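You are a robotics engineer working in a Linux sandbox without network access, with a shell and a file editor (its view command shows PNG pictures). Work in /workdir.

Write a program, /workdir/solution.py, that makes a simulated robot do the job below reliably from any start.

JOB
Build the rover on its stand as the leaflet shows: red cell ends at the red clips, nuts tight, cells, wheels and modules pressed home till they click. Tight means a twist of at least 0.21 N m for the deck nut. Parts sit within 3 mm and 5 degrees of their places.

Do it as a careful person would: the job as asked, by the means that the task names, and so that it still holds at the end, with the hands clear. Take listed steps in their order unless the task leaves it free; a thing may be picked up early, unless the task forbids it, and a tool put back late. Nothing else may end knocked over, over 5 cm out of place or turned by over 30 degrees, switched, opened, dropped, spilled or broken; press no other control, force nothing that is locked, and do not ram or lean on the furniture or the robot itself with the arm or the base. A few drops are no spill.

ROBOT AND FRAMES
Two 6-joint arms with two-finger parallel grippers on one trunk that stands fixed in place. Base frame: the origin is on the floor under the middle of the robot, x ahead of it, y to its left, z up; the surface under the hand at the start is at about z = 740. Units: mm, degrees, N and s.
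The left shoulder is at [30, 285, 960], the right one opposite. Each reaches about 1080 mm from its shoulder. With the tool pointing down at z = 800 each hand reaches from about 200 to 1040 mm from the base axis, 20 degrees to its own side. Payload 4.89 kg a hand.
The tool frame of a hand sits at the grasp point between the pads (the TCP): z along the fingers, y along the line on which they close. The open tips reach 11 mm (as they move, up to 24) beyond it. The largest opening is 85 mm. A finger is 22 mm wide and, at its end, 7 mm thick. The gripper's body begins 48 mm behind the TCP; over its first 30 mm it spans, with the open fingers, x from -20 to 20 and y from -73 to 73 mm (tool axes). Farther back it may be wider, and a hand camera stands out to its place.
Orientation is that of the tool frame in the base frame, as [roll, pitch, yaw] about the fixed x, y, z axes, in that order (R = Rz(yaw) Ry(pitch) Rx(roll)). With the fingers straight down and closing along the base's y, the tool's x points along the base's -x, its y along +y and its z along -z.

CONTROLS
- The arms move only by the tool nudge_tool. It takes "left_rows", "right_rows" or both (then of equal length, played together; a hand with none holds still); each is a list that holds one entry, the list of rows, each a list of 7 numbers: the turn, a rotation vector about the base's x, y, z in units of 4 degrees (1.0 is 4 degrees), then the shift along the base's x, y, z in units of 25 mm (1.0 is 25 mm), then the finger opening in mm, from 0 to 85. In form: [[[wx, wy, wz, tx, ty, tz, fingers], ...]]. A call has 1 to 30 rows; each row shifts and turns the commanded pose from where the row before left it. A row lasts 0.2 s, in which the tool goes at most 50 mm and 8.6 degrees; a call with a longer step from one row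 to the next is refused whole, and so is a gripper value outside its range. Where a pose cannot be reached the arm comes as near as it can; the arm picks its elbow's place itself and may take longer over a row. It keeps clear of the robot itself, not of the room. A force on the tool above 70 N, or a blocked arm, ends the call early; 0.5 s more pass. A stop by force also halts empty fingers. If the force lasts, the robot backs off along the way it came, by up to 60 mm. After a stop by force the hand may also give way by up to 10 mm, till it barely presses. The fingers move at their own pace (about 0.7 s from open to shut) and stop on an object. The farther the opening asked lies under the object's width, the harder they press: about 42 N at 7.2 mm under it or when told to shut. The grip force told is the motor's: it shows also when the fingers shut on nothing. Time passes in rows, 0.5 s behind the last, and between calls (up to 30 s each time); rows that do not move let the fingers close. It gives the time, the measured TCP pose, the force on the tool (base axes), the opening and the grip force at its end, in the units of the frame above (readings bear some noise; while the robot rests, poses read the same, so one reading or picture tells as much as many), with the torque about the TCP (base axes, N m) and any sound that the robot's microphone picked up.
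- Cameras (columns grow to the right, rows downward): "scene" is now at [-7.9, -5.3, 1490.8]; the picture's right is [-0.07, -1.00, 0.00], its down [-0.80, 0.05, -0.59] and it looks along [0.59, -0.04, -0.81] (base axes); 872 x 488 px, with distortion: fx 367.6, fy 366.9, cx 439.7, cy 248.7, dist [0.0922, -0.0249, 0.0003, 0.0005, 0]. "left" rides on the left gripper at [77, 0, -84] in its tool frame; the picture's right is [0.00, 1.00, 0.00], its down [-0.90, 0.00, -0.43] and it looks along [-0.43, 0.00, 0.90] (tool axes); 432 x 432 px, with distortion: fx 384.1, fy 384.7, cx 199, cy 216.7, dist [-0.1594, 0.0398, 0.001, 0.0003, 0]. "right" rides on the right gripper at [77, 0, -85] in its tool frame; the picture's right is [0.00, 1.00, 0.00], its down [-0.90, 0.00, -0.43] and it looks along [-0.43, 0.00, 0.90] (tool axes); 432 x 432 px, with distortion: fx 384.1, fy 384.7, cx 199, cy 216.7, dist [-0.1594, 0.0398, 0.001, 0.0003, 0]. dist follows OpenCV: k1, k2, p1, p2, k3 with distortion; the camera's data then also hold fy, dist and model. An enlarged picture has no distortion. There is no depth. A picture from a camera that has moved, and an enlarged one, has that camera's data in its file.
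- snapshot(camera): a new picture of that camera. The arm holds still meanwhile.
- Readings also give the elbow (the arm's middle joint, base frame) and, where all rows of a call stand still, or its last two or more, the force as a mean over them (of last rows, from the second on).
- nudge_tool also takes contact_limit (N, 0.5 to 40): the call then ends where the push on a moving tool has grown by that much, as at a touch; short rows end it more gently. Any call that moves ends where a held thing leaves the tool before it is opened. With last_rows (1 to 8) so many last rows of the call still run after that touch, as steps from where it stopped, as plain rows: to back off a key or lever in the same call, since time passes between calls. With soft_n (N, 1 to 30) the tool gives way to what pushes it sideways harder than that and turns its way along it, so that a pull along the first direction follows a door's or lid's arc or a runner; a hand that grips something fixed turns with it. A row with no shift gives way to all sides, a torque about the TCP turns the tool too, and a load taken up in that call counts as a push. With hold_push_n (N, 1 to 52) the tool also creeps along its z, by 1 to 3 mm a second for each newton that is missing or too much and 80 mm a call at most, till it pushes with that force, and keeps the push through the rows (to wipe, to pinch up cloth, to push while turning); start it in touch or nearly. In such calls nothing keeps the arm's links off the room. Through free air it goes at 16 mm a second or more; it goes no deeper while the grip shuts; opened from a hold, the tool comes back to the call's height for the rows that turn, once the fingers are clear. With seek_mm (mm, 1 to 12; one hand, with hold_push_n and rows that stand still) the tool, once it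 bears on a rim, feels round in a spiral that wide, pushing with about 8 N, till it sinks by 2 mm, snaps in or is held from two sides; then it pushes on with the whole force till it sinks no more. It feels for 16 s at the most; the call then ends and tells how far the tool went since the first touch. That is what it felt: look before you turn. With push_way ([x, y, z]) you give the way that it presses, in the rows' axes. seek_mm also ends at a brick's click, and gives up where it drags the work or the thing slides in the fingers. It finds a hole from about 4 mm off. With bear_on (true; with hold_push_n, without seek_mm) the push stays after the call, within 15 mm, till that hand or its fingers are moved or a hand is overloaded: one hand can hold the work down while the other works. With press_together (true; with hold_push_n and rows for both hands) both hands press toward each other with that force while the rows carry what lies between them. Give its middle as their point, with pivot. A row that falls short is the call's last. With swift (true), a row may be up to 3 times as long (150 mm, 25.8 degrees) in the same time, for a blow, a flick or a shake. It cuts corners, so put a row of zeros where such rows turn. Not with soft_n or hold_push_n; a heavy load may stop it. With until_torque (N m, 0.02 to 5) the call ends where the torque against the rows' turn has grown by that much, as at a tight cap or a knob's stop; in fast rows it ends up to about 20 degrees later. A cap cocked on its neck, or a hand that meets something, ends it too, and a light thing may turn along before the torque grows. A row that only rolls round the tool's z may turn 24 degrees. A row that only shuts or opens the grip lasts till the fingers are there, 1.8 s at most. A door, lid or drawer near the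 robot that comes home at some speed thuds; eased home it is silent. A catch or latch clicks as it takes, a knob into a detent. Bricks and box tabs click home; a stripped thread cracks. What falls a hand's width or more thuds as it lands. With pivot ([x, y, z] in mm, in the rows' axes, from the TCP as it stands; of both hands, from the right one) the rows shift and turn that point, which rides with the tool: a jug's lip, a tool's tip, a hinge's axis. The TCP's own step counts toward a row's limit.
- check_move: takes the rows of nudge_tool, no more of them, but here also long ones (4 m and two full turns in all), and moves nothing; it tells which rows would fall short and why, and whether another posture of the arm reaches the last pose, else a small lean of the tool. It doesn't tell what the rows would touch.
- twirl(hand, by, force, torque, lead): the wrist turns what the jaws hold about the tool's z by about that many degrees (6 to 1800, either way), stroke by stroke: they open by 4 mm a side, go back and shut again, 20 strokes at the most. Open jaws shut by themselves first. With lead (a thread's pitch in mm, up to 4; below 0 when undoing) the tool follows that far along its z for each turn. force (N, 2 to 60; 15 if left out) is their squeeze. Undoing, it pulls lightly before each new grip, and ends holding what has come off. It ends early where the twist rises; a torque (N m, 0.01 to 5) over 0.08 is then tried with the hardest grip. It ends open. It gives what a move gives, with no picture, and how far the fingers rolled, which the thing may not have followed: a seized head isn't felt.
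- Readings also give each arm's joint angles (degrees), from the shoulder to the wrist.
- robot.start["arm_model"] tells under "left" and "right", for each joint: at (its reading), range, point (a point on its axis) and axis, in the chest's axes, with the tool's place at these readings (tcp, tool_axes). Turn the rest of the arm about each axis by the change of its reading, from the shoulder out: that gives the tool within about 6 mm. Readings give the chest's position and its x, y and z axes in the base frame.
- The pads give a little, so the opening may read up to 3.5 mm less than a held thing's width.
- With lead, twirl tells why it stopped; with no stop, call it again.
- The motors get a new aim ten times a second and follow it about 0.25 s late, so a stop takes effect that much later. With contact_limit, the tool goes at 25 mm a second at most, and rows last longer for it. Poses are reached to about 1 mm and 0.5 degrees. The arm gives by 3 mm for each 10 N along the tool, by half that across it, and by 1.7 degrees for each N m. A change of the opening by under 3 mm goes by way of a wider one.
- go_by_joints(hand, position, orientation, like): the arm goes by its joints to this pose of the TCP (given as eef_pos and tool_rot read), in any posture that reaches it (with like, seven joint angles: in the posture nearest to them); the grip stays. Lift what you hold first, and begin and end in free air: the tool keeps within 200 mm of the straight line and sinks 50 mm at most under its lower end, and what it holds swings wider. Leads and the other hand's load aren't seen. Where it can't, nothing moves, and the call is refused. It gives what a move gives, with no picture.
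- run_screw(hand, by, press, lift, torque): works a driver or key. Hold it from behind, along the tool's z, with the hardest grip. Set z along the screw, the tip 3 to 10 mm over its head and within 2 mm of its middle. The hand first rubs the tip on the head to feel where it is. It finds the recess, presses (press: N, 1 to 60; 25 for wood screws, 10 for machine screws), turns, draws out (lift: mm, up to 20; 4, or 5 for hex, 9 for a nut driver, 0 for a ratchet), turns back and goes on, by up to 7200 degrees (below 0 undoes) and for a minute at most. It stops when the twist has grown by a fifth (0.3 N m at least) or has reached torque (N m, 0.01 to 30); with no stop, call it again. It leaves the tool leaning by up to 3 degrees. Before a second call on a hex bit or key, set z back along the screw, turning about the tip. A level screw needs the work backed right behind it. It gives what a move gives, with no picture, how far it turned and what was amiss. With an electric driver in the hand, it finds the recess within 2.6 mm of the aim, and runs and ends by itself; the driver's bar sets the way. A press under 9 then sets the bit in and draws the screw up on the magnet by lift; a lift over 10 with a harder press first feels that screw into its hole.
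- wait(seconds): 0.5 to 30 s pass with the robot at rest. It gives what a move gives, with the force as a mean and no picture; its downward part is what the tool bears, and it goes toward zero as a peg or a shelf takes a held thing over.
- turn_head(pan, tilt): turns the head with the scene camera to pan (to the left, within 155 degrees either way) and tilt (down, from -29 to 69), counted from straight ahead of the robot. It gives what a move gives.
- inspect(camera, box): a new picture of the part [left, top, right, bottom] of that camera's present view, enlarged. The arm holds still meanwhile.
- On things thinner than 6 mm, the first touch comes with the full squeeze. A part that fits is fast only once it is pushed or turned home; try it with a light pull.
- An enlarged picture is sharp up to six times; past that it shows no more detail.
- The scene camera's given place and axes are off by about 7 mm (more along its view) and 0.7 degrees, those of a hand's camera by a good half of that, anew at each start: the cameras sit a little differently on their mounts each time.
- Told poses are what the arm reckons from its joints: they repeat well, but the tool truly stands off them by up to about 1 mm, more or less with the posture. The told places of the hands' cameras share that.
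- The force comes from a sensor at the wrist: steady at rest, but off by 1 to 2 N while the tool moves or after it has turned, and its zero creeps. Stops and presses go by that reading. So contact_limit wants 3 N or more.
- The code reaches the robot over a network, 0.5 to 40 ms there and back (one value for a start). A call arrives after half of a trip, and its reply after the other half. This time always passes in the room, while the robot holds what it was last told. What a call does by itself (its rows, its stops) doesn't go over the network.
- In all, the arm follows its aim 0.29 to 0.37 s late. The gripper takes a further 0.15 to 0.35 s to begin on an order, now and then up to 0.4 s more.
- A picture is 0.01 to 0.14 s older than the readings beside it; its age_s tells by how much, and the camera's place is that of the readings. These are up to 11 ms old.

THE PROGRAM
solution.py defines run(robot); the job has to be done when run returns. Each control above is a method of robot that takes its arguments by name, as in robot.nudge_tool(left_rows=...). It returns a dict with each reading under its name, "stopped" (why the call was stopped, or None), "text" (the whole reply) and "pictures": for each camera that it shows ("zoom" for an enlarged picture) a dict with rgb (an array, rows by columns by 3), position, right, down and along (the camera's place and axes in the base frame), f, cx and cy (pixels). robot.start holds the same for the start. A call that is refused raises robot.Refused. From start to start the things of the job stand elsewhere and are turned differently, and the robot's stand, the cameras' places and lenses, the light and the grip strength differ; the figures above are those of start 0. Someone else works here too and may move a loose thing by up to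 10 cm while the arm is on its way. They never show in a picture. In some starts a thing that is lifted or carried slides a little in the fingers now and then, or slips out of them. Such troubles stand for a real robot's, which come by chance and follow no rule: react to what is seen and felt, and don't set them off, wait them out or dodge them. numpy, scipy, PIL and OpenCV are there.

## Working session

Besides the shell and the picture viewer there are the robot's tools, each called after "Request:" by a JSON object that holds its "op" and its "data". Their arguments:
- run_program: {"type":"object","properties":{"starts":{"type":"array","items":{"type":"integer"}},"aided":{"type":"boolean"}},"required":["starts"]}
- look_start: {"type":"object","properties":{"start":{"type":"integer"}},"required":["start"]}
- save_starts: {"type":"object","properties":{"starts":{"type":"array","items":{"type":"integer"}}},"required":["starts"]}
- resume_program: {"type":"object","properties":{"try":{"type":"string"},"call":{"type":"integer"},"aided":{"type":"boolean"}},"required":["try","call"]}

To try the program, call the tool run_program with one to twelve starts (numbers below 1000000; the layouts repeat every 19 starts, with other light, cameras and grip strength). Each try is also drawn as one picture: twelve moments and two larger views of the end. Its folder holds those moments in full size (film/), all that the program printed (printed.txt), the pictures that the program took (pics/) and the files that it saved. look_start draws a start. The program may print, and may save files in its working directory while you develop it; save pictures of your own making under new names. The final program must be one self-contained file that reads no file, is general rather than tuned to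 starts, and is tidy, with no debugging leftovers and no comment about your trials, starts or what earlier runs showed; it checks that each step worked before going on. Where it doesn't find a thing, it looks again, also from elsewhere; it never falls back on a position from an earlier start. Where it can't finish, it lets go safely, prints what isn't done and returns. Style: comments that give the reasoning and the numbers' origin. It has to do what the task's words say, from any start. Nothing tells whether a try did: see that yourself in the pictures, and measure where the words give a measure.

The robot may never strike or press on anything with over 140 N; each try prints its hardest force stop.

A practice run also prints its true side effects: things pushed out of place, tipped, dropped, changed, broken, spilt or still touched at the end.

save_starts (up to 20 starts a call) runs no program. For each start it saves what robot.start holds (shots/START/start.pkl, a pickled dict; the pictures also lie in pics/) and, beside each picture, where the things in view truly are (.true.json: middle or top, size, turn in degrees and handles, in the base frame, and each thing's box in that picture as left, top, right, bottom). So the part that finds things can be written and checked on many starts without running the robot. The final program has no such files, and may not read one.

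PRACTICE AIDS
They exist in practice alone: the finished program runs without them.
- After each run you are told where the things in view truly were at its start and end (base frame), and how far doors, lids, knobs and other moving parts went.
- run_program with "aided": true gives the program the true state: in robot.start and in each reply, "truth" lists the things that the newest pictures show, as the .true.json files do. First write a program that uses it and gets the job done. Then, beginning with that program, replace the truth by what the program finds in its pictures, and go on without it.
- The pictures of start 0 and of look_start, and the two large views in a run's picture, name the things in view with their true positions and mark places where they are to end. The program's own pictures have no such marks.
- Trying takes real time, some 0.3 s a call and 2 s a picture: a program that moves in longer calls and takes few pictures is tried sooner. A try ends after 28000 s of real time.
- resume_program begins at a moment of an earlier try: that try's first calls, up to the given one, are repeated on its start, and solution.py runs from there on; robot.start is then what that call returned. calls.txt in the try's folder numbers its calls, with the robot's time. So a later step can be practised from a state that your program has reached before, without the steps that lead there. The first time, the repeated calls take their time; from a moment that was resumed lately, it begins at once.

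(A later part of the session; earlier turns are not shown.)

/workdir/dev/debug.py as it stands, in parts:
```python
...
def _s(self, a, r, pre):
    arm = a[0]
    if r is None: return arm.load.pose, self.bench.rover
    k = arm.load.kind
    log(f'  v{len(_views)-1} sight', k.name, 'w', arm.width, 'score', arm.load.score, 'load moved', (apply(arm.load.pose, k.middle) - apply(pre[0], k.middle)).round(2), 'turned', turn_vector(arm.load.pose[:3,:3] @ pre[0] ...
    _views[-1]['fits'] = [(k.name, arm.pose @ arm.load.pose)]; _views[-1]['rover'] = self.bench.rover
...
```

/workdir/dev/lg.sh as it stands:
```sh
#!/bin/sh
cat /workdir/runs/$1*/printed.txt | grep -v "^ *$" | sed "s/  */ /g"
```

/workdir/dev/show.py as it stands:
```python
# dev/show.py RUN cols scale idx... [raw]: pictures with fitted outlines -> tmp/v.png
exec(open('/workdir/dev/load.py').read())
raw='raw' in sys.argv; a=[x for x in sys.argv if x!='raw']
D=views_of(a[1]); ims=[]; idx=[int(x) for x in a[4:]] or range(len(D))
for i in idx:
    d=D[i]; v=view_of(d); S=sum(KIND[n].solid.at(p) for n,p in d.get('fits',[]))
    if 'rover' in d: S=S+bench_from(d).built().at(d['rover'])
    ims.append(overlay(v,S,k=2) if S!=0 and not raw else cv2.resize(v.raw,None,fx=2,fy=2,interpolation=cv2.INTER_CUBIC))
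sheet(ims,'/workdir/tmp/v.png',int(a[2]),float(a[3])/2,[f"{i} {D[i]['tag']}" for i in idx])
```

View /workdir/runs/014_start45/film.png

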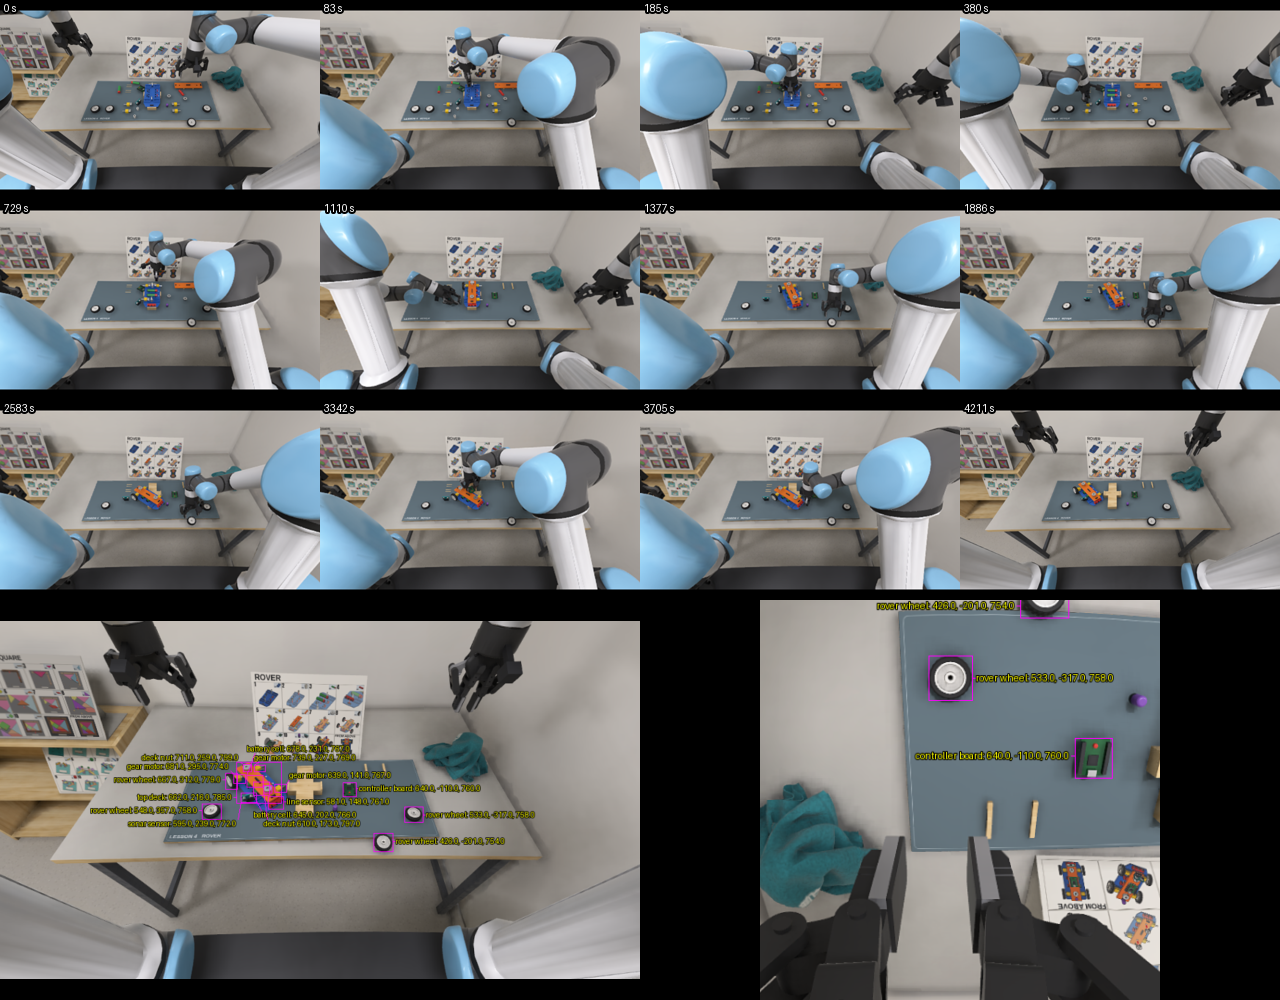

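```bash
cd /workdir && dev/lg.sh 014_start45 | sed 's/stopped in row [0-9]* (.* hand): //; s/the [a-z]* tool went since the first touch.*//; s/; the commanded.*//; s/load moved/mv/' > tmp/l45.txt; grep -n "" tmp/l45.txt | sed -n '/\[440 1375s c196\] PRINT/,/\[13[0-9][0-9] /p' | grep -v "measure \(sonar\|beacon\|controller\|line\|nut\)\|search 0" | cut -d: -f2- | cut -c1-165 | head -150
```

```text
[440 1375s c196] PRINT motor: the left arm was stopped: the held thing left the tool
[444 1383s c199] plan motor 1.0s cost 9.0 right w20 o36 lean 0/0 yaw -90/90 mid [-9. -0. 24.] slide [0. 0. 0.]
[454 1401s c202] v30 measure motor True 0.72 at [ -80.6 -162.2 -20.8] moved [-0.3 1.2 0.1] tipped 0.07
[454 1402s c202] v30 measure motor True 0.66 at [-135.7 -161.9 -21. ] moved [-0.1 1.4 0. ] tipped 0.85
[454 1403s c202] plan motor 0.3s cost 8.3 right w20 o36 lean 0/0 yaw -90/90 mid [-8. 0. 24.] slide [0. 0. 0.]
[475 1451s c211] PRINT motor: the right arm fell short of its aim
[478 1466s c213] PRINT motor: the right arm fell short of its aim
[491 1502s c218] nudge cont=4 F [0. 0.1 0.6] w 20.0 TOUCH :: 
[494 1508s c221] v31 measure motor True 0.73 at [ -81.2 -162.5 -20.9] moved [-0.4 -0.1 -0.3] tipped 0.15
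[494 1509s c221] plan motor 0.8s cost 8.3 right w20 o36 lean 0/0 yaw 89/-90 mid [ 8. 0. 24.] slide [0. 0. 0.]
[501 1517s c223] v32 measure motor True 0.62 at [ -80.7 -163. -20.9] moved [ 0.5 -0.5 0. ] tipped 0.19
[501 1518s c223] v32 measure motor True 0.53 at [-134.7 -162.7 -21.1] moved [ 1. -0.8 -0.1] tipped 1.0
[501 1518s c223] plan motor 0.2s cost 8.3 right w20 o36 lean 0/0 yaw 89/-90 mid [ 8. -0. 24.] slide [0. 0. 0.]
[522 1546s c232] PRINT motor: the right arm fell short of its aim
[526 1553s c234] PRINT motor: the right arm fell short of its aim
[537 1572s c238] nudge cont=4 F [0. 0.3 0.4] w 20.0 TOUCH :: 
[540 1578s c241] v33 measure motor True 0.62 at [ -80.3 -162.4 -20.8] moved [-0.3 -0.2 0.1] tipped 0.2
[540 1580s c241] plan motor 2.1s cost 9.9 left w20 o36 lean 0/0 yaw 89/-90 mid [ 8. 0. 24.] slide [0. 0. 0.]
[555 1591s c244] v34 measure motor True 0.59 at [ -79.7 -162.1 -20.7] moved [0.6 0.3 0.2] tipped 0.57
[555 1591s c244] v34 measure motor True 0.48 at [-134.6 -162.5 -21.2] moved [ 0.1 0.2 -0.2] tipped 0.73
[555 1592s c244] plan motor 0.3s cost 9.3 left w20 o36 lean 1/0 yaw 89/-90 mid [ 8. 0. 24.] slide [0. 0. 0.]
[575 1621s c253] PRINT motor: the left arm fell short of its aim
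[578 1629s c255] PRINT motor: the left arm fell short of its aim
[591 1650s c260] nudge cont=4 F [ 0.4 -0.2 0.3] w 20.0 TOUCH :: 
[594 1657s c263] v35 measure motor True 0.53 at [ -80.1 -162.7 -21.1] moved [-0.5 -1.1 -0.3] tipped 0.8
[594 1659s c263] plan motor 1.4s cost 9.3 left w20 o36 lean 1/0 yaw -91/90 mid [-8. 0. 24.] slide [0. 0. 0.]
[602 1668s c265] v36 measure motor True 0.71 at [ -80.3 -160.9 -20.8] moved [-0.2 1.8 0.3] tipped 0.1
[602 1669s c265] v36 measure motor True 0.67 at [-135.1 -161.6 -21. ] moved [-0.5 0.9 0.3] tipped 1.0
[602 1670s c265] plan motor 0.3s cost 9.3 left w20 o36 lean 0/0 yaw -91/90 mid [-9. -0. 24.] slide [0. 0. 0.]
[624 1698s c274] PRINT motor: the left arm fell short of its aim
[624 1698s c274] PRINT FAILED no motor could be fitted
[628 1709s c276] PRINT recover failed the left arm fell short of its aim
[628 1709s c276] ==== motor
[628 1710s c276] plan motor 1.0s cost 8.7 right w20 o36 lean 1/0 yaw 89/90 mid [ 8. -0. 24.] slide [0. 0. 0.]
[637 1724s c279] v37 measure motor True 0.56 at [-135.3 -163.9 -21.3] moved [-0.3 -2.3 -0.4] tipped 1.1
[637 1724s c279] plan motor 0.3s cost 8.0 right w20 o36 lean 1/0 yaw 90/90 mid [ 8. 0. 24.] slide [0. 0. 0.]
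[653 1746s c289] v38 sight motor w 20.0 score 0.53 mv [-0.42 -0.26 0.51] turned [ 0. -2.5 -0.2] rover [0.02 0.34 0.17]
[660 1757s c294] nudge cont=4 off [ 0.02 -0.5 10.02] F [-0.1 0. 1.1] w 20.0 TOUCH :: 
[663 1768s c295] nudge hold=8 seek=4 off [-0.38 -2. 4.22] F [0. 0. 0.7] w 20.0 it sank and bears again, or is held from two sides :: 
[664 1771s c296] insert motor False off [-0.38 -2.1 4.22]
[669 1778s c301] v39 sight motor w 20.0 score 0.55 mv [-0.54 0.35 0.51] turned [ 0. -2.5 -0.4] rover [-0.26 -0.74 0.45]
[669 1778s c301] PRINT motor: the motor sits too crooked in the fingers
[679 1792s c306] nudge cont=4 F [-0.1 0.4 0. ] w 20.0 TOUCH :: 
[682 1799s c309] v40 measure motor True 0.64 at [-133.7 -164.2 -21. ] moved [-0.1 0.5 -0.8] tipped 0.32
[682 1799s c309] plan motor 0.7s cost 8.0 right w20 o36 lean 0/0 yaw -91/-90 mid [-8. -0. 24.] slide [0. 0. 0.]
[690 1809s c311] v41 measure motor True 0.72 at [-133.9 -163.6 -21. ] moved [-0.2 0.6 -0. ] tipped 0.27
[690 1810s c311] plan motor 0.3s cost 8.0 right w20 o36 lean 0/0 yaw -91/-90 mid [-8. 0. 24.] slide [0. 0. 0.]
[705 1831s c321] v42 sight motor w 20.0 score 0.54 mv [-0.28 0.08 0.1 ] turned [-0. 0.5 -0. ] rover [ 0.01 -0.13 0.26]
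[712 1838s c326] nudge cont=4 off [ 0.08 -0.18 9.1 ] F [ 0.2 -0.5 0.4] w 20.0 TOUCH :: 
[719 1855s c327] nudge hold=8 seek=4 off [-0.02 -0.08 0.5 ] F [ 0.9 -0.1 1.6] w 20.0 it sank and bears again, or is held from two sides :: 
[720 1858s c328] insert motor True off [-0.02 -0.08 0.5 ]
[728 1866s c332] nudge cont=4 F [0.3 0. 0.5] w 0.0 TOUCH :: 
[729 1868s c333] touch rise -0.17
[729 1868s c333] ==== motor
[733 1874s c335] plan motor 0.2s None
[733 1874s c335] plan motor 0.4s None
[733 1875s c335] plan motor 0.2s None
[733 1875s c335] plan sonar 0.2s cost 4.7 left w46 o62 lean 1/0 yaw 55/0 mid [ 3. 0. 20.] slide [0. 0. 0.]
[745 1884s c337] nudge F [-2.7 2.8 1.2] w 62.1 None :: heard: thud, thud, thud, thud
[746 1888s c339] v44 measure motor True 0.57 at [-65.2 42.3 15. ] moved [-0.6 2.3 6.5] tipped 14.31
[746 1888s c339] plan sonar 0.2s cost 4.6 left w46 o62 lean 0/0 yaw 55/0 mid [ 3. 0. 20.] slide [0. 0. 0.]
[765 1907s c349] nudge cont=4 F [ 0.2 -0.1 0.4] w 46.0 TOUCH :: 
[778 1928s c355] plan motor 0.7s cost 9.9 left w20 o36 lean 14/0 yaw -92/90 mid [ 9. 0. 26.] slide [0. 0. 0.]
[782 1936s c357] v46 measure motor True 0.58 at [-66.4 42.3 15.5] moved [-1.2 0. 0.5] tipped 10.62
[782 1936s c357] plan motor 0.4s cost 9.3 left w20 o36 lean 11/0 yaw -95/90 mid [ 8. 0. 24.] slide [0. 0. 0.]
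[804 1968s c367] v47 sight motor w 20.5 score 0.47 mv [ 0.09 0.45 -0.1 ] turned [-0.1 0.8 0.1] rover [ 0.2 0.59 -0.49]
[812 1982s c372] nudge cont=4 off [-0.4 -0.24 9.39] F [0.1 0. 0.7] w 20.5 TOUCH :: 
[818 2010s c373] nudge hold=8 seek=4 off [-0. -0.74 -0.11] F [0. 0.1 1.4] w 20.5 it sank and bears again, or is held from two sides :: 
[819 2012s c374] insert motor True off [-0. -0.64 -0.01]
[826 2018s c378] nudge cont=4 F [ 0.3 -0.5 1.2] w 0.0 TOUCH :: 
[827 2020s c379] touch rise -0.03
[827 2020s c379] ==== deck
[827 2020s c379] plan deck 0.3s cost 5.7 right w54 o70 lean 0/0 yaw 90/0 mid [-0. 0. 11.] slide [0. 0. 0.]
[837 2034s c382] v48 measure deck True 0.69 at [ 100. -270.8 -16.5] moved [-0.1 -0. -0.1] tipped 0.67
[837 2035s c382] plan deck 0.2s cost 5.0 right w54 o70 lean 1/0 yaw 90/0 mid [-0. 0. 11.] slide [0. 0. 0.]
[852 2052s c390] v49 sight deck w 54.1 score 0.64 mv [ 1.08 -0.29 -0.34] turned [ 0.3 0.6 -0.1] rover [-0.11 -1.2 -0.08]
[864 2064s c395] nudge cont=4 off [0.36 0.47 0.01] F [-0.6 -0.5 0.8] w 54.1 TOUCH :: 
[864 2064s c395] insert deck True off [0.36 0.47 0.01]
[867 2069s c398] v50 inspect deck True 0.7 [-0.5 -0.4 0.1 0.3 0.5 0.4]
[867 2069s c398] ==== nut
[867 2069s c398] plan nut 0.1s cost 4.5 right w28 o44 lean 0/0 yaw 0/0 mid [ 0. 0. 22.] slide [0. 0. 0.]
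[870 2072s c400] plan nut 0.1s cost 4.5 right w28 o44 lean 0/0 yaw 0/0 mid [ 0. 0. 22.] slide [0. 0. 0.]
[880 2084s c406] v52 sight nut w 27.6 score 0.5 mv [-0.13 -0.03 0.01] turned [-0. -0.6 -0. ] rover [-0.05 -0.26 0.22]
[888 2101s c411] nudge cont=4 off [ 0.14 -0.54 7.58] F [ 0.2 -0.1 0.7] w 27.6 TOUCH :: 
[888 2101s c411] insert nut True off [ 0.14 -0.54 7.58]
[891 2104s c413] ==== nut
[891 2104s c413] plan nut 0.1s cost 4.0 right w28 o44 lean 0/0 yaw 0/0 mid [ 0. 0. 22.] slide [0. 0. 0.]
[894 2108s c415] plan nut 0.1s cost 4.0 right w28 o44 lean 0/0 yaw 0/0 mid [ 0. 0. 22.] slide [0. 0. 0.]
[905 2128s c421] v54 sight nut w 26.0 score 0.54 mv [-0.01 -0.18 0. ] turned [-0. -0.8 -0. ] rover [-0.02 0.62 -0.43]
[915 2333s c426] nudge cont=4 off [-0.23 -0.54 7.06] F [-0.3 0. 1.1] w 26.0 TOUCH :: 
[915 2333s c426] insert nut True off [-0.23 -0.54 7.06]
[920 2339s c428] ==== wheel
[923 2345s c430] v55 measure wheel True 0.7 at [-216.5 -250.8 -26.5] moved [-0.6 0.1 1. ] tipped 11.04
[923 2345s c430] plan wheel 0.2s cost 17.4 left w56 o72 lean 45/45 yaw -75/-90 mid [-6. 0. 17.] slide [0. 0. 0.]
[923 2346s c430] plan controller 0.9s cost 9.2 left w44 o60 lean 0/0 yaw -125/0 mid [-6. 0. 18.] slide [18. 18. 2.]
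[936 2364s c434] plan controller 0.3s cost 7.2 left w44 o60 lean 0/0 yaw -125/0 mid [-6. 0. 18.] slide [18. 18. 2.]
[965 2404s c445] nudge cont=4 F [-0.1 -0.1 1.3] w 43.9 TOUCH :: 
[978 2421s c451] plan wheel 0.4s cost 16.7 left w56 o72 lean 45/45 yaw -75/-90 mid [-6. 0. 17.] slide [0. 0. 0.]
[989 2436s c456] v58 measure wheel True 0.43 at [-116.1 274. -22.7] moved [1.4 0.4 1.2] tipped 2.23
[989 2437s c456] v58 measure wheel True 0.4 at [-116.3 362.6 -22.4] moved [ 1.6 -0.8 1.7] tipped 2.39
[989 2437s c456] plan wheel 0.1s cost 15.5 left w56 o72 lean 43/45 yaw -75/-90 mid [-6. 0. 15.] slide [0. 0. 0.]
[1009 2471s c465] v59 sight wheel w 55.9 score 0.57 mv [-0.82 -0.79 1.56] turned [-0. 2.9 -0. ] rover [0.09 0.58 0.27]
[1025 2504s c471] nudge hold=9 off [ 0.17 -2.55 -0.36] F [-0.5 8.7 -1.1] w 55.9 None :: heard: snap
[1027 2507s c472] insert wheel True off [ 0.17 -2.45 -0.26]
[1031 2513s c474] ==== wheel
[1031 2513s c474] plan wheel 0.1s cost 15.3 left w56 o72 lean 43/45 yaw -61/-90 mid [-6. 0. 15.] slide [0. 0. 0.]
[1041 2525s c479] v60 measure wheel True 0.45 at [-116.7 363.8 -22.5] moved [-0.3 1.3 -0.1] tipped 2.98
[1041 2525s c479] plan wheel 0.2s cost 15.2 left w56 o72 lean 42/45 yaw -60/-90 mid [-6. 0. 15.] slide [0. 0. 0.]
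[1061 2558s c488] v61 sight wheel w 55.9 score 0.55 mv [-1.27 -1.23 2.23] turned [0.1 4.4 0.1] rover [-0.59 0.39 -0.12]
[1083 2584s c494] nudge hold=9 off [-0.4 -4.5 0.6] F [-0.7 8.8 -0.2] w 55.9 None :: 
[1102 2636s c496] nudge hold=9 seek=4 off [-4.5 -6.9 -4. ] F [-0.7 8.8 -1.9] w 55.9 None :: 
[1106 2646s c498] nudge hold=9 off [-3.9 -7. -3.1] F [-1. 7.8 0. ] w 55.9 None :: 
[1107 2650s c499] insert wheel False off [-4.1 -6.8 -3. ]
[1114 2664s c503] v62 sight wheel w 55.9 score 0.56 mv [ 0.02 0.29 -0.87] turned [ 0. 11.4 0.1] rover [ 1.04 0.2 -0.75]
[1114 2664s c503] PRINT wheel: the wheel sits too crooked in the fingers
[1129 2686s c507] nudge cont=4 F [0.3 0.2 0.4] w 55.9 TOUCH :: 
[1133 2697s c510] v63 measure wheel True 0.45 at [-115.8 366.4 -22.5] moved [-0.1 0.9 -4.5] tipped 3.09
[1133 2698s c510] plan wheel 0.2s cost 16.7 left w56 o72 lean 48/45 yaw 120/-90 mid [-6. 0. 15.] slide [0. 0. 0.]
[1150 2730s c516] v64 measure wheel True 0.43 at [-115.8 367.2 -22.9] moved [ 0. 0.9 -0.4] tipped 1.88
[1150 2730s c516] plan wheel 0.2s cost 16.1 left w56 o72 lean 43/45 yaw 105/-90 mid [-6. -0. 15.] slide [0. 0. 0.]
[1156 2742s c520] v65 measure wheel True 0.42 at [-115.4 367.1 -22.8] moved [ 0.4 -0.1 0.1] tipped 2.5
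[1156 2742s c520] plan wheel 0.1s cost 15.4 left w56 o72 lean 43/45 yaw 105/-90 mid [-6. 0. 15.] slide [0. 0. 0.]
[1178 2803s c529] v66 sight wheel w 55.9 score 0.57 mv [-0.02 -0.9 2.11] turned [0. 2. 0.] rover [0.27 0.01 0.1 ]
[1196 2857s c535] nudge hold=9 off [-0.21 -3.57 -0.29] F [-0.6 9.3 -0.2] w 55.9 None :: 
[1215 2961s c537] nudge hold=9 seek=4 off [-0.31 -5.07 -0.19] F [-1.1 8.6 -0.5] w 55.9 None :: 
[1219 2985s c539] nudge hold=9 off [-0.21 -5.17 0.01] F [-0.6 8.7 0.1] w 55.9 None :: 
[1220 2992s c540] insert wheel False off [-0.21 -4.97 0.01]
[1224 3006s c543] v67 sight wheel w 55.9 score 0.55 mv [-0.18 -0. -0.05] turned [0. 0. 0.] rover [ 4.84 -1.38 -1.04]
[1238 3038s c548] nudge cont=4 off [-0.62 1.04 -0.18] F [-0.2 1.2 0. ] w 55.9 TOUCH :: 
[1241 3048s c549] nudge hold=9 off [-0.52 0.14 -0.18] F [-2.7 7. 0.6] w 55.9 None :: 
[1260 3138s c551] nudge hold=9 seek=4 off [-4.22 -4.36 -2.18] F [-4.4 10. 3.6] w 55.9 None :: 
[1264 3159s c553] nudge hold=9 off [-3.92 -4.26 -3.38] F [-2.6 10.7 2.3] w 55.9 None :: 
[1266 3166s c554] insert wheel False off [-3.92 -3.86 -3.48]
[1272 3187s c558] v68 sight wheel w 55.7 score 0.56 mv [-0.02 0.19 0.1 ] turned [ 0. -0.4 0. ] rover [ 7.22 -6.6 1.94]
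[1288 3233s c564] nudge hold=9 off [-0.87 -1.88 0.38] F [-3.1 9.1 0.4] w 55.7 None :: 
[1307 3332s c566] nudge hold=9 seek=4 off [-2.37 -4.58 -0.32] F [-2.5 5.9 -0.5] w 55.7 None :: 
```

```bash
cd /workdir && dev/lg.sh 014_start39 | sed 's/stopped in row [0-9]* (.* hand): //; s/the [a-z]* tool went since the first touch.*//; s/; the commanded.*//; s/load moved/mv/' > tmp/l39.txt; grep -v "measure \(sonar\|beacon\|controller\|line\|nut\)\|search 0\|plan \|calibrate" tmp/l39.txt | cut -c1-150 | head -135
```

```text
[50 118s c22] nudge cont=4 F [-0.4 -0.8 0.7] w 0.0 TOUCH :: 
[52 124s c23] touch rise -0.91
[83 269s c34] v13 search 33.3s deck 0.59[ 101 -271 -15] motor 0.56[ -80 -163 -21] motor 0.56[-135 -163 -21] motor 0.54[-81 163 -21] motor 0.52[-136 16
[83 270s c34] ==== spacer
[116 335s c36] v14 measure spacer True 0.47 at [-213.4 -53.3 -31.3] moved [ 3.2 -0.3 -0.3] tipped 0.23
[123 354s c38] v15 measure spacer True 0.72 at [ 98.2 271.1 -21.2] moved [2.9 0. 0. ] tipped 0.42
[139 406s c47] v16 sight spacer w 15.5 score 0.3 mv [ 0.04 0.3 -0. ] turned [-0. 0.2 -0. ] rover [-0.07 1. -0.11]
[153 453s c53] insert spacer True off [ 0.22 -0.11 -1.74]
[157 464s c56] v17 inspect spacer True 0.3 [-0. -1.3 -0. -0.2 0.4 1.3]
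[157 464s c56] ==== spacer
[170 496s c60] v18 measure spacer True 0.5 at [-216.2 -53. -31.3] moved [-2.1 0.3 -0. ] tipped 0.34
[185 537s c69] v19 sight spacer w 16.0 score 0.43 mv [-0.42 -0.01 0. ] turned [ 0. -1. 0.] rover [ 0.14 -1.04 0.1 ]
[199 586s c75] insert spacer True off [ 0.24 0.41 -0.96]
[202 598s c78] v20 inspect spacer True 0.3 [-0.1 -2.2 -0. -0.1 0.4 0.3]
[202 598s c78] ==== cell
[213 630s c81] v21 measure cell True 0.51 at [ 50.2 179.4 -22.1] moved [ 1.6 -1.1 0.1] tipped 0.29
[213 632s c81] v21 measure cell True 0.57 at [106.5 179.1 -21.9] moved [ 1.7 -1.2 0.2] tipped 0.05
[232 697s c91] v22 sight cell w 17.5 score 0.66 mv [ 0.66 0.24 -0.05] turned [-0. 0.1 0.5] rover [ 0.05 0.61 -0.33]
[240 743s c96] nudge cont=4 off [ 0.02 -0.36 6.43] F [ 0.2 -0.1 0.2] w 17.5 TOUCH :: 
[242 757s c97] nudge hold=9 off [ 0.12 -0.36 5.53] F [-1.6 0.9 7.9] w 17.5 None :: 
[246 779s c99] nudge hold=9 seek=4 off [ 0.12 -0.36 0.53] F [ 0.1 -0.2 1.8] w 17.5 it sank and bears again, or is held from two sides :: 
[249 801s c101] nudge hold=9 off [ 0.12 -0.46 0.53] F [-2. 0.8 8.4] w 17.5 None :: 
[250 811s c102] insert cell True off [ 0.12 -0.46 0.53]
[254 820s c104] ==== cell
[260 838s c106] v23 measure cell True 0.52 at [105. 181.3 -22.1] moved [-1. 1.9 -0.2] tipped 0.09
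[274 888s c113] v24 sight cell w 17.5 score 0.56 mv [-0.22 -0.84 -0.07] turned [ 0. -0.2 0.3] rover [0.15 0.7 0.44]
[282 921s c118] nudge cont=4 off [0.03 0.87 5.89] F [ 0.3 0.6 -0.7] w 17.5 TOUCH :: 
[285 929s c119] nudge hold=9 off [0.23 0.67 0.49] F [-2.1 1.8 5.6] w 17.5 None :: heard: snap
[286 934s c120] insert cell True off [0.23 0.67 0.49]
[290 941s c122] ==== line sensor
[309 974s c129] v26 measure deck True 0.59 at [ 97.8 -270.4 -16. ] moved [-0.5 1. -0.7] tipped 0.38
[332 1026s c140] v27 sight line sensor w 56.0 score 0.55 mv [-0.47 0.17 -0.01] turned [-0.1 -0.2 0.3] rover [-0.15 -1.14 -0.43]
[339 1050s c145] nudge cont=4 off [ 0.15 -0.12 0.03] F [-1.4 -0.5 2.3] w 56.0 None :: heard: snap
[342 1061s c146] nudge hold=9 off [-0.05 -0.12 -0.47] F [-1.5 -0.3 7.6] w 56.0 None :: 
[343 1066s c147] insert line sensor True off [-0.05 -0.02 -0.47]
[346 1076s c149] ==== motor
[357 1093s c152] v28 measure motor True 0.66 at [-78.6 163. -21.1] moved [ 2. -0.7 0.3] tipped 0.77
[357 1094s c152] v28 measure motor True 0.63 at [-134.1 163.2 -21.3] moved [ 1.7 -0.5 0.2] tipped 0.69
[357 1094s c152] v28 measure wheel True 0.37 at [-68.3 235.5 -23.4] moved [2.9 1.6 0.1] tipped 0.41
[373 1136s c162] v29 sight motor w 20.0 score 0.55 mv [-0.71 -0.69 0.17] turned [-0. 0.8 -0.2] rover [-0.53 0.87 0.18]
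[380 1159s c167] nudge cont=4 off [0.07 0.12 9.55] F [0.5 0.3 0.6] w 20.0 TOUCH :: 
[394 1230s c168] nudge hold=8 seek=4 off [-2.23 4.52 5.25] F [0.4 0.2 0. ] w 20.0 it sank and bears again, or is held from two sides :: 
[395 1234s c169] insert motor False off [-1.93 4.52 5.25]
[400 1248s c174] v30 sight motor w 20.0 score 0.55 mv [-0.11 -0.27 -0.19] turned [-0. -1.2 -0. ] rover [-0.19 -0.87 0.83]
[407 1266s c179] nudge cont=4 off [0. 0.11 9.16] F [ 0.2 -0.2 1.7] w 20.0 TOUCH :: 
[417 1314s c180] nudge hold=8 seek=4 off [-0.3 0.81 0.36] F [0.6 0.3 2.7] w 20.0 it sank and bears again, or is held from two sides :: 
[418 1320s c181] insert motor True off [-0.4 0.81 0.46]
[424 1332s c185] nudge cont=4 F [0.8 0.2 1.1] w 0.0 TOUCH :: 
[425 1336s c186] touch rise 0.96
[425 1336s c186] ==== motor
[429 1347s c188] v31 measure motor True 0.67 at [-136.2 160.6 -21.3] moved [-0.1 0.1 0. ] tipped 0.57
[441 1375s c195] v32 sight motor w 20.0 score 0.51 mv [-0.39 0.64 0.12] turned [0. 0.5 0.1] rover [ 0.97 0.37 -0.78]
[448 1396s c200] nudge cont=4 off [ 0.61 -0.07 9.11] F [ 0.8 -0.3 0.9] w 20.0 TOUCH :: 
[465 1486s c201] nudge hold=8 seek=4 off [0.41 4.43 4.61] F [-1.1 0.8 1.2] w 20.0 it sank and bears again, or is held from two sides :: 
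[466 1493s c202] insert motor False off [0.41 4.43 4.61]
[471 1505s c207] v33 sight motor w 20.0 score 0.45 mv [-0.07 0. -0.16] turned [ 0.1 -0.9 -0. ] rover [-0.08 1.39 0.39]
[477 1516s c212] nudge cont=4 off [ 0.16 -0.16 8.92] F [0.2 0.1 0.9] w 20.0 TOUCH :: 
[487 1543s c213] nudge hold=8 seek=4 off [-3.44 2.64 4.52] F [ 1.5 -0.3 0.9] w 20.0 it sank and bears again, or is held from two sides :: 
[488 1545s c214] insert motor False off [-3.44 2.84 4.52]
[493 1554s c219] v34 sight motor w 20.0 score 0.53 mv [-0.55 0.29 -0.13] turned [ 0. -0.7 -0. ] rover [ 0.1 -0.15 0.32]
[499 1564s c224] nudge cont=4 off [ 0.25 -0.13 8.82] F [-0.1 0. 1.3] w 20.0 TOUCH :: 
[507 1584s c225] nudge hold=8 seek=4 off [2.25 9.87 8.62] F [-2.3 0. 8.1] w 20.0 None :: 
[508 1586s c226] insert motor False off [2.35 9.97 8.62]
[510 1589s c227] PRINT motor: the motor does not go home
[518 1602s c232] nudge cont=4 F [ 0.6 -0.8 0.4] w 20.0 TOUCH :: 
[522 1607s c235] v35 measure motor True 0.68 at [-134.3 163.6 -21.3] moved [ 1.4 -0.9 -0.7] tipped 0.58
[529 1617s c237] v36 measure motor True 0.61 at [-134.5 163.8 -21. ] moved [-0.2 0.2 0.4] tipped 1.13
[544 1644s c247] v37 sight motor w 20.0 score 0.54 mv [0.84 0.22 0.17] turned [ 0. -0.5 -0.1] rover [-0.22 -0.79 -2.46]
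[553 1658s c252] nudge cont=4 off [-0.25 -0.36 10.13] F [ 0.2 -0.1 1.4] w 20.0 TOUCH :: 
[562 1686s c253] nudge hold=8 seek=4 off [-0.55 3.34 0.63] F [-0.1 -0.1 1. ] w 20.0 it sank and bears again, or is held from two sides :: 
[563 1689s c254] insert motor True off [-0.55 3.34 0.63]
[570 1700s c258] nudge cont=4 F [-0.2 0.1 0.9] w 0.0 TOUCH :: 
[571 1703s c259] touch rise 0.73
[571 1703s c259] ==== motor
[581 1718s c262] v38 measure motor True 0.7 at [ -81.7 -160.5 -20.9] moved [-0.7 0.9 0.1] tipped 0.15
[581 1718s c262] v38 measure motor True 0.65 at [-136.6 -160.1 -20.9] moved [-0.2 1. 0.2] tipped 0.92
[597 1736s c272] v39 sight motor w 20.0 score 0.52 mv [0.56 0.12 0.34] turned [0. 1.8 0. ] rover [ 0.23 -1.14 2.23]
[604 1745s c277] nudge cont=4 off [-0.48 0.42 9.5 ] F [ 0.5 -0.1 1. ] w 20.0 TOUCH :: 
[608 1756s c278] nudge hold=8 seek=4 off [-0.48 -1.18 4.2 ] F [ 0.8 -0.1 1.5] w 20.0 it sank and bears again, or is held from two sides :: 
[608 1760s c279] insert motor False off [-0.38 -1.08 4.3 ]
[613 1768s c284] v40 sight motor w 20.0 score 0.5 mv [-0.23 0.12 -0.07] turned [ 0. -0.4 0.1] rover [ 0.03 -0.43 -0.09]
[620 1777s c289] nudge cont=4 off [0.56 0.11 9.53] F [ 1.3 -1.5 1.2] w 20.0 TOUCH :: 
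[624 1788s c290] nudge hold=8 seek=4 off [-0.64 -1.09 -0.07] F [ 1.3 -1.5 1.8] w 20.0 it sank and bears again, or is held from two sides :: 
[626 1790s c291] insert motor True off [-0.64 -0.89 0.03]
[633 1800s c295] nudge cont=4 F [-0.3 0.3 0.1] w 0.0 TOUCH :: 
[634 1802s c296] touch rise 0.15
[634 1802s c296] ==== motor
[637 1807s c298] v41 measure motor True 0.7 at [-135.9 -161.8 -21.1] moved [-0.1 -0.2 -0.1] tipped 0.16
[649 1823s c305] v42 sight motor w 20.0 score 0.49 mv [0.64 0.13 0.32] turned [-0. 1.7 0. ] rover [-0.36 -0.11 -0.36]
[655 1830s c310] nudge cont=4 off [ 0.06 -0.01 9.53] F [-1.1 -0.5 0.7] w 20.0 TOUCH :: 
[659 1839s c311] nudge hold=8 seek=4 off [-0.74 -0.71 3.93] F [-0.4 -0.4 1.6] w 20.0 it sank and bears again, or is held from two sides :: 
[660 1841s c312] insert motor True off [-0.54 -0.51 3.93]
[667 1847s c316] nudge cont=4 F [0.9 0.8 0.1] w 0.0 TOUCH :: 
[668 1849s c317] touch rise 4.12
[676 1857s c321] v44 inspect motor False 0.49 [ 6.6 2.6 -1. -0.1 0.9 0.3]
[676 1857s c321] PRINT motor: the motor does not sit right
[682 1865s c326] v45 measure motor True 0.57 at [-66.3 -42.7 13.4] moved [-0.2 -0. 2. ] tipped 12.79
[697 1880s c336] v46 sight motor w 20.0 score 0.54 mv [ 0.05 -0.33 0.35] turned [-0.1 -1.6 0.3] rover [ 0.01 0.36 -0.13]
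[704 1887s c341] nudge cont=4 off [-0.1 -0.06 6.94] F [ 0.3 -0.3 0.8] w 20.0 TOUCH :: 
[711 1913s c342] nudge hold=8 seek=4 off [-0.9 -0.16 -1.96] F [-0.3 -0.7 1.4] w 20.0 it sank and bears again, or is held from two sides :: 
[712 1916s c343] insert motor True off [-0.8 -0.16 -1.96]
[719 1930s c347] nudge cont=4 F [-0.6 -0.2 0.4] w 0.0 TOUCH :: 
[720 1932s c348] touch rise 0.02
[720 1932s c348] ==== deck
[724 1940s c351] v47 measure deck True 0.7 at [ 99.2 -270.5 -16.7] moved [-0.5 -0.8 -0.6] tipped 0.35
[742 1967s c361] v48 sight deck w 54.0 score 0.64 mv [ 0.14 0.24 -0.21] turned [0.1 0.2 0.3] rover [-0.2 -1.04 -0.16]
[755 1988s c366] nudge cont=4 off [-0.25 -0.44 0.2 ] F [-0.5 0.8 0.3] w 54.0 TOUCH :: 
[755 1988s c366] insert deck True off [-0.25 -0.44 0.2 ]
[759 1998s c369] v49 inspect deck True 0.65 [ 0.2 -0.2 0. -0.5 -0.3 0.4]
[759 1998s c369] ==== nut
[777 2030s c381] v51 sight nut w 26.0 score 0.39 mv [-0.31 0.08 0. ] turned [ 0. -0.3 -0. ] rover [ 0.14 -0.2 0.09]
[785 2040s c386] nudge cont=4 off [-0.03 -0.45 7.66] F [0.3 0.2 0.9] w 26.0 TOUCH :: 
[785 2040s c386] insert nut True off [-0.03 -0.45 7.66]
[789 2044s c388] ==== nut
[806 2060s c399] v53 sight nut w 28.0 score 0.46 mv [-0.38 0.12 -0.02] turned [-0.1 -0.8 -0. ] rover [-0.29 0.38 -0.23]
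[814 2070s c404] nudge cont=4 off [-0.06 -0. 7.24] F [-0.1 0. 1.3] w 28.0 TOUCH :: 
[814 2070s c404] insert nut True off [-0.06 -0. 7.24]
[817 2074s c406] ==== wheel
[844 2117s c419] nudge cont=4 F [-0.1 -1. 0.9] w 44.0 TOUCH :: 
[865 2337s c429] v56 measure wheel True 0.43 at [-68.7 234.4 -23.2] moved [-0.6 -1.6 0.2] tipped 0.09
[885 2367s c438] v57 sight wheel w 56.0 score 0.49 mv [ 1.16 0.53 -0.05] turned [ 0. -0. 0.] rover [-0.17 1.41 1.35]
[896 2383s c443] nudge cont=4 off [ 0.16 12.03 0.66] F [ 0.5 1.1 -0.4] w 56.0 TOUCH :: 
[899 2390s c444] nudge hold=9 off [ 0.06 11.53 1.46] F [0.8 9.6 0.4] w 56.0 None :: 
[908 2418s c446] nudge hold=9 seek=4 off [-2.54 2.73 -1.64] F [-0.1 0.6 -1. ] w 56.0 it sank and bears again, or is held from two sides :: 
[912 2433s c448] nudge hold=9 off [-2.14 0.93 -0.84] F [ 0.1 7.8 -0.1] w 56.0 None :: 
[913 2438s c449] insert wheel False off [-2.14 0.73 -0.84]
[919 2457s c453] v58 sight wheel w 56.0 score 0.44 mv [ 0.59 -0.4 -1.22] turned [ -0.1 -18. -0.1] rover [-0.3 0.04 -0.05]
[930 2478s c458] nudge cont=4 off [ 0.85 12.22 0.47] F [-0.2 1.7 -0.1] w 56.0 TOUCH :: 
[933 2487s c459] nudge hold=9 off [ 0.95 11.22 0.37] F [-0.5 8.3 0.9] w 56.0 None :: 
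[943 2518s c461] nudge hold=9 seek=4 off [-2.35 0.12 0.17] F [-0.4 2. -0.6] w 56.0 it sank and bears again, or is held from two sides :: 
[947 2530s c463] nudge hold=9 off [-1.95 -0.38 0.57] F [-1.5 7.5 -0.2] w 56.0 None :: 
[949 2535s c464] insert wheel False off [-1.85 -0.28 0.37]
[954 2553s c468] v59 sight wheel w 56.0 score 0.38 mv [0.4 0.16 0.13] turned [ 0.3 -10.9 0.5] rover [-0.31 -0.06 -2.81]
[968 2574s c473] nudge cont=4 off [ 0.61 15.09 -0.36] F [0.5 1.6 0. ] w 56.0 TOUCH :: 
[971 2583s c474] nudge hold=9 off [ 1.41 14.09 0.54] F [-0.5 8.7 1. ] w 56.0 None :: 
```

```bash
cd /workdir && export OMP_NUM_THREADS=1 && grep "plan \|v5[4-9]" tmp/l39.txt | sed -n '/\[8[12][0-9] /,/\[95[0-9] /p' | cut -c1-150 | head -24; python3 dev/show.py 014_start39 3 1.1 29 33 49 56 57 58
```

```text
[817 2074s c406] plan wheel 0.2s cost 18.1 left w56 o72 lean 45/45 yaw 0/-90 mid [-6. 0. 17.] slide [0. 0. 0.]
[817 2074s c406] plan controller 0.5s cost 8.2 right w44 o60 lean 14/15 yaw -67/0 mid [ 1. 0. 18.] slide [0. 0. 0.]
[822 2082s c409] v54 measure controller True 0.4 at [ 86.5 92. -20.6] moved [-1.4 -0.2 -0.2] tipped 0.62
[822 2083s c409] plan controller 0.6s cost 8.2 right w44 o60 lean 15/15 yaw -67/0 mid [ 1. -0. 18.] slide [0. 0. 0.]
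[847 2315s c422] v55 measure controller True 0.37 at [-139.5 140.9 -21. ] moved [ 0.4 0.1 -0.5] tipped 0.39
[852 2322s c425] plan wheel 0.2s cost 18.1 left w56 o72 lean 45/45 yaw 0/-90 mid [-6. 0. 17.] slide [0. 0. 0.]
[865 2337s c429] v56 measure wheel True 0.43 at [-68.7 234.4 -23.2] moved [-0.6 -1.6 0.2] tipped 0.09
[865 2337s c429] plan wheel 0.1s cost 17.6 left w56 o72 lean 45/45 yaw 0/-90 mid [-6. 0. 17.] slide [0. 0. 0.]
[885 2367s c438] v57 sight wheel w 56.0 score 0.49 mv [ 1.16 0.53 -0.05] turned [ 0. -0. 0.] rover [-0.17 1.41 1.35]
[919 2457s c453] v58 sight wheel w 56.0 score 0.44 mv [ 0.59 -0.4 -1.22] turned [ -0.1 -18. -0.1] rover [-0.3 0.04 -0.05]
[954 2553s c468] v59 sight wheel w 56.0 score 0.38 mv [0.4 0.16 0.13] turned [ 0.3 -10.9 0.5] rover [-0.31 -0.06 -2.81]
```

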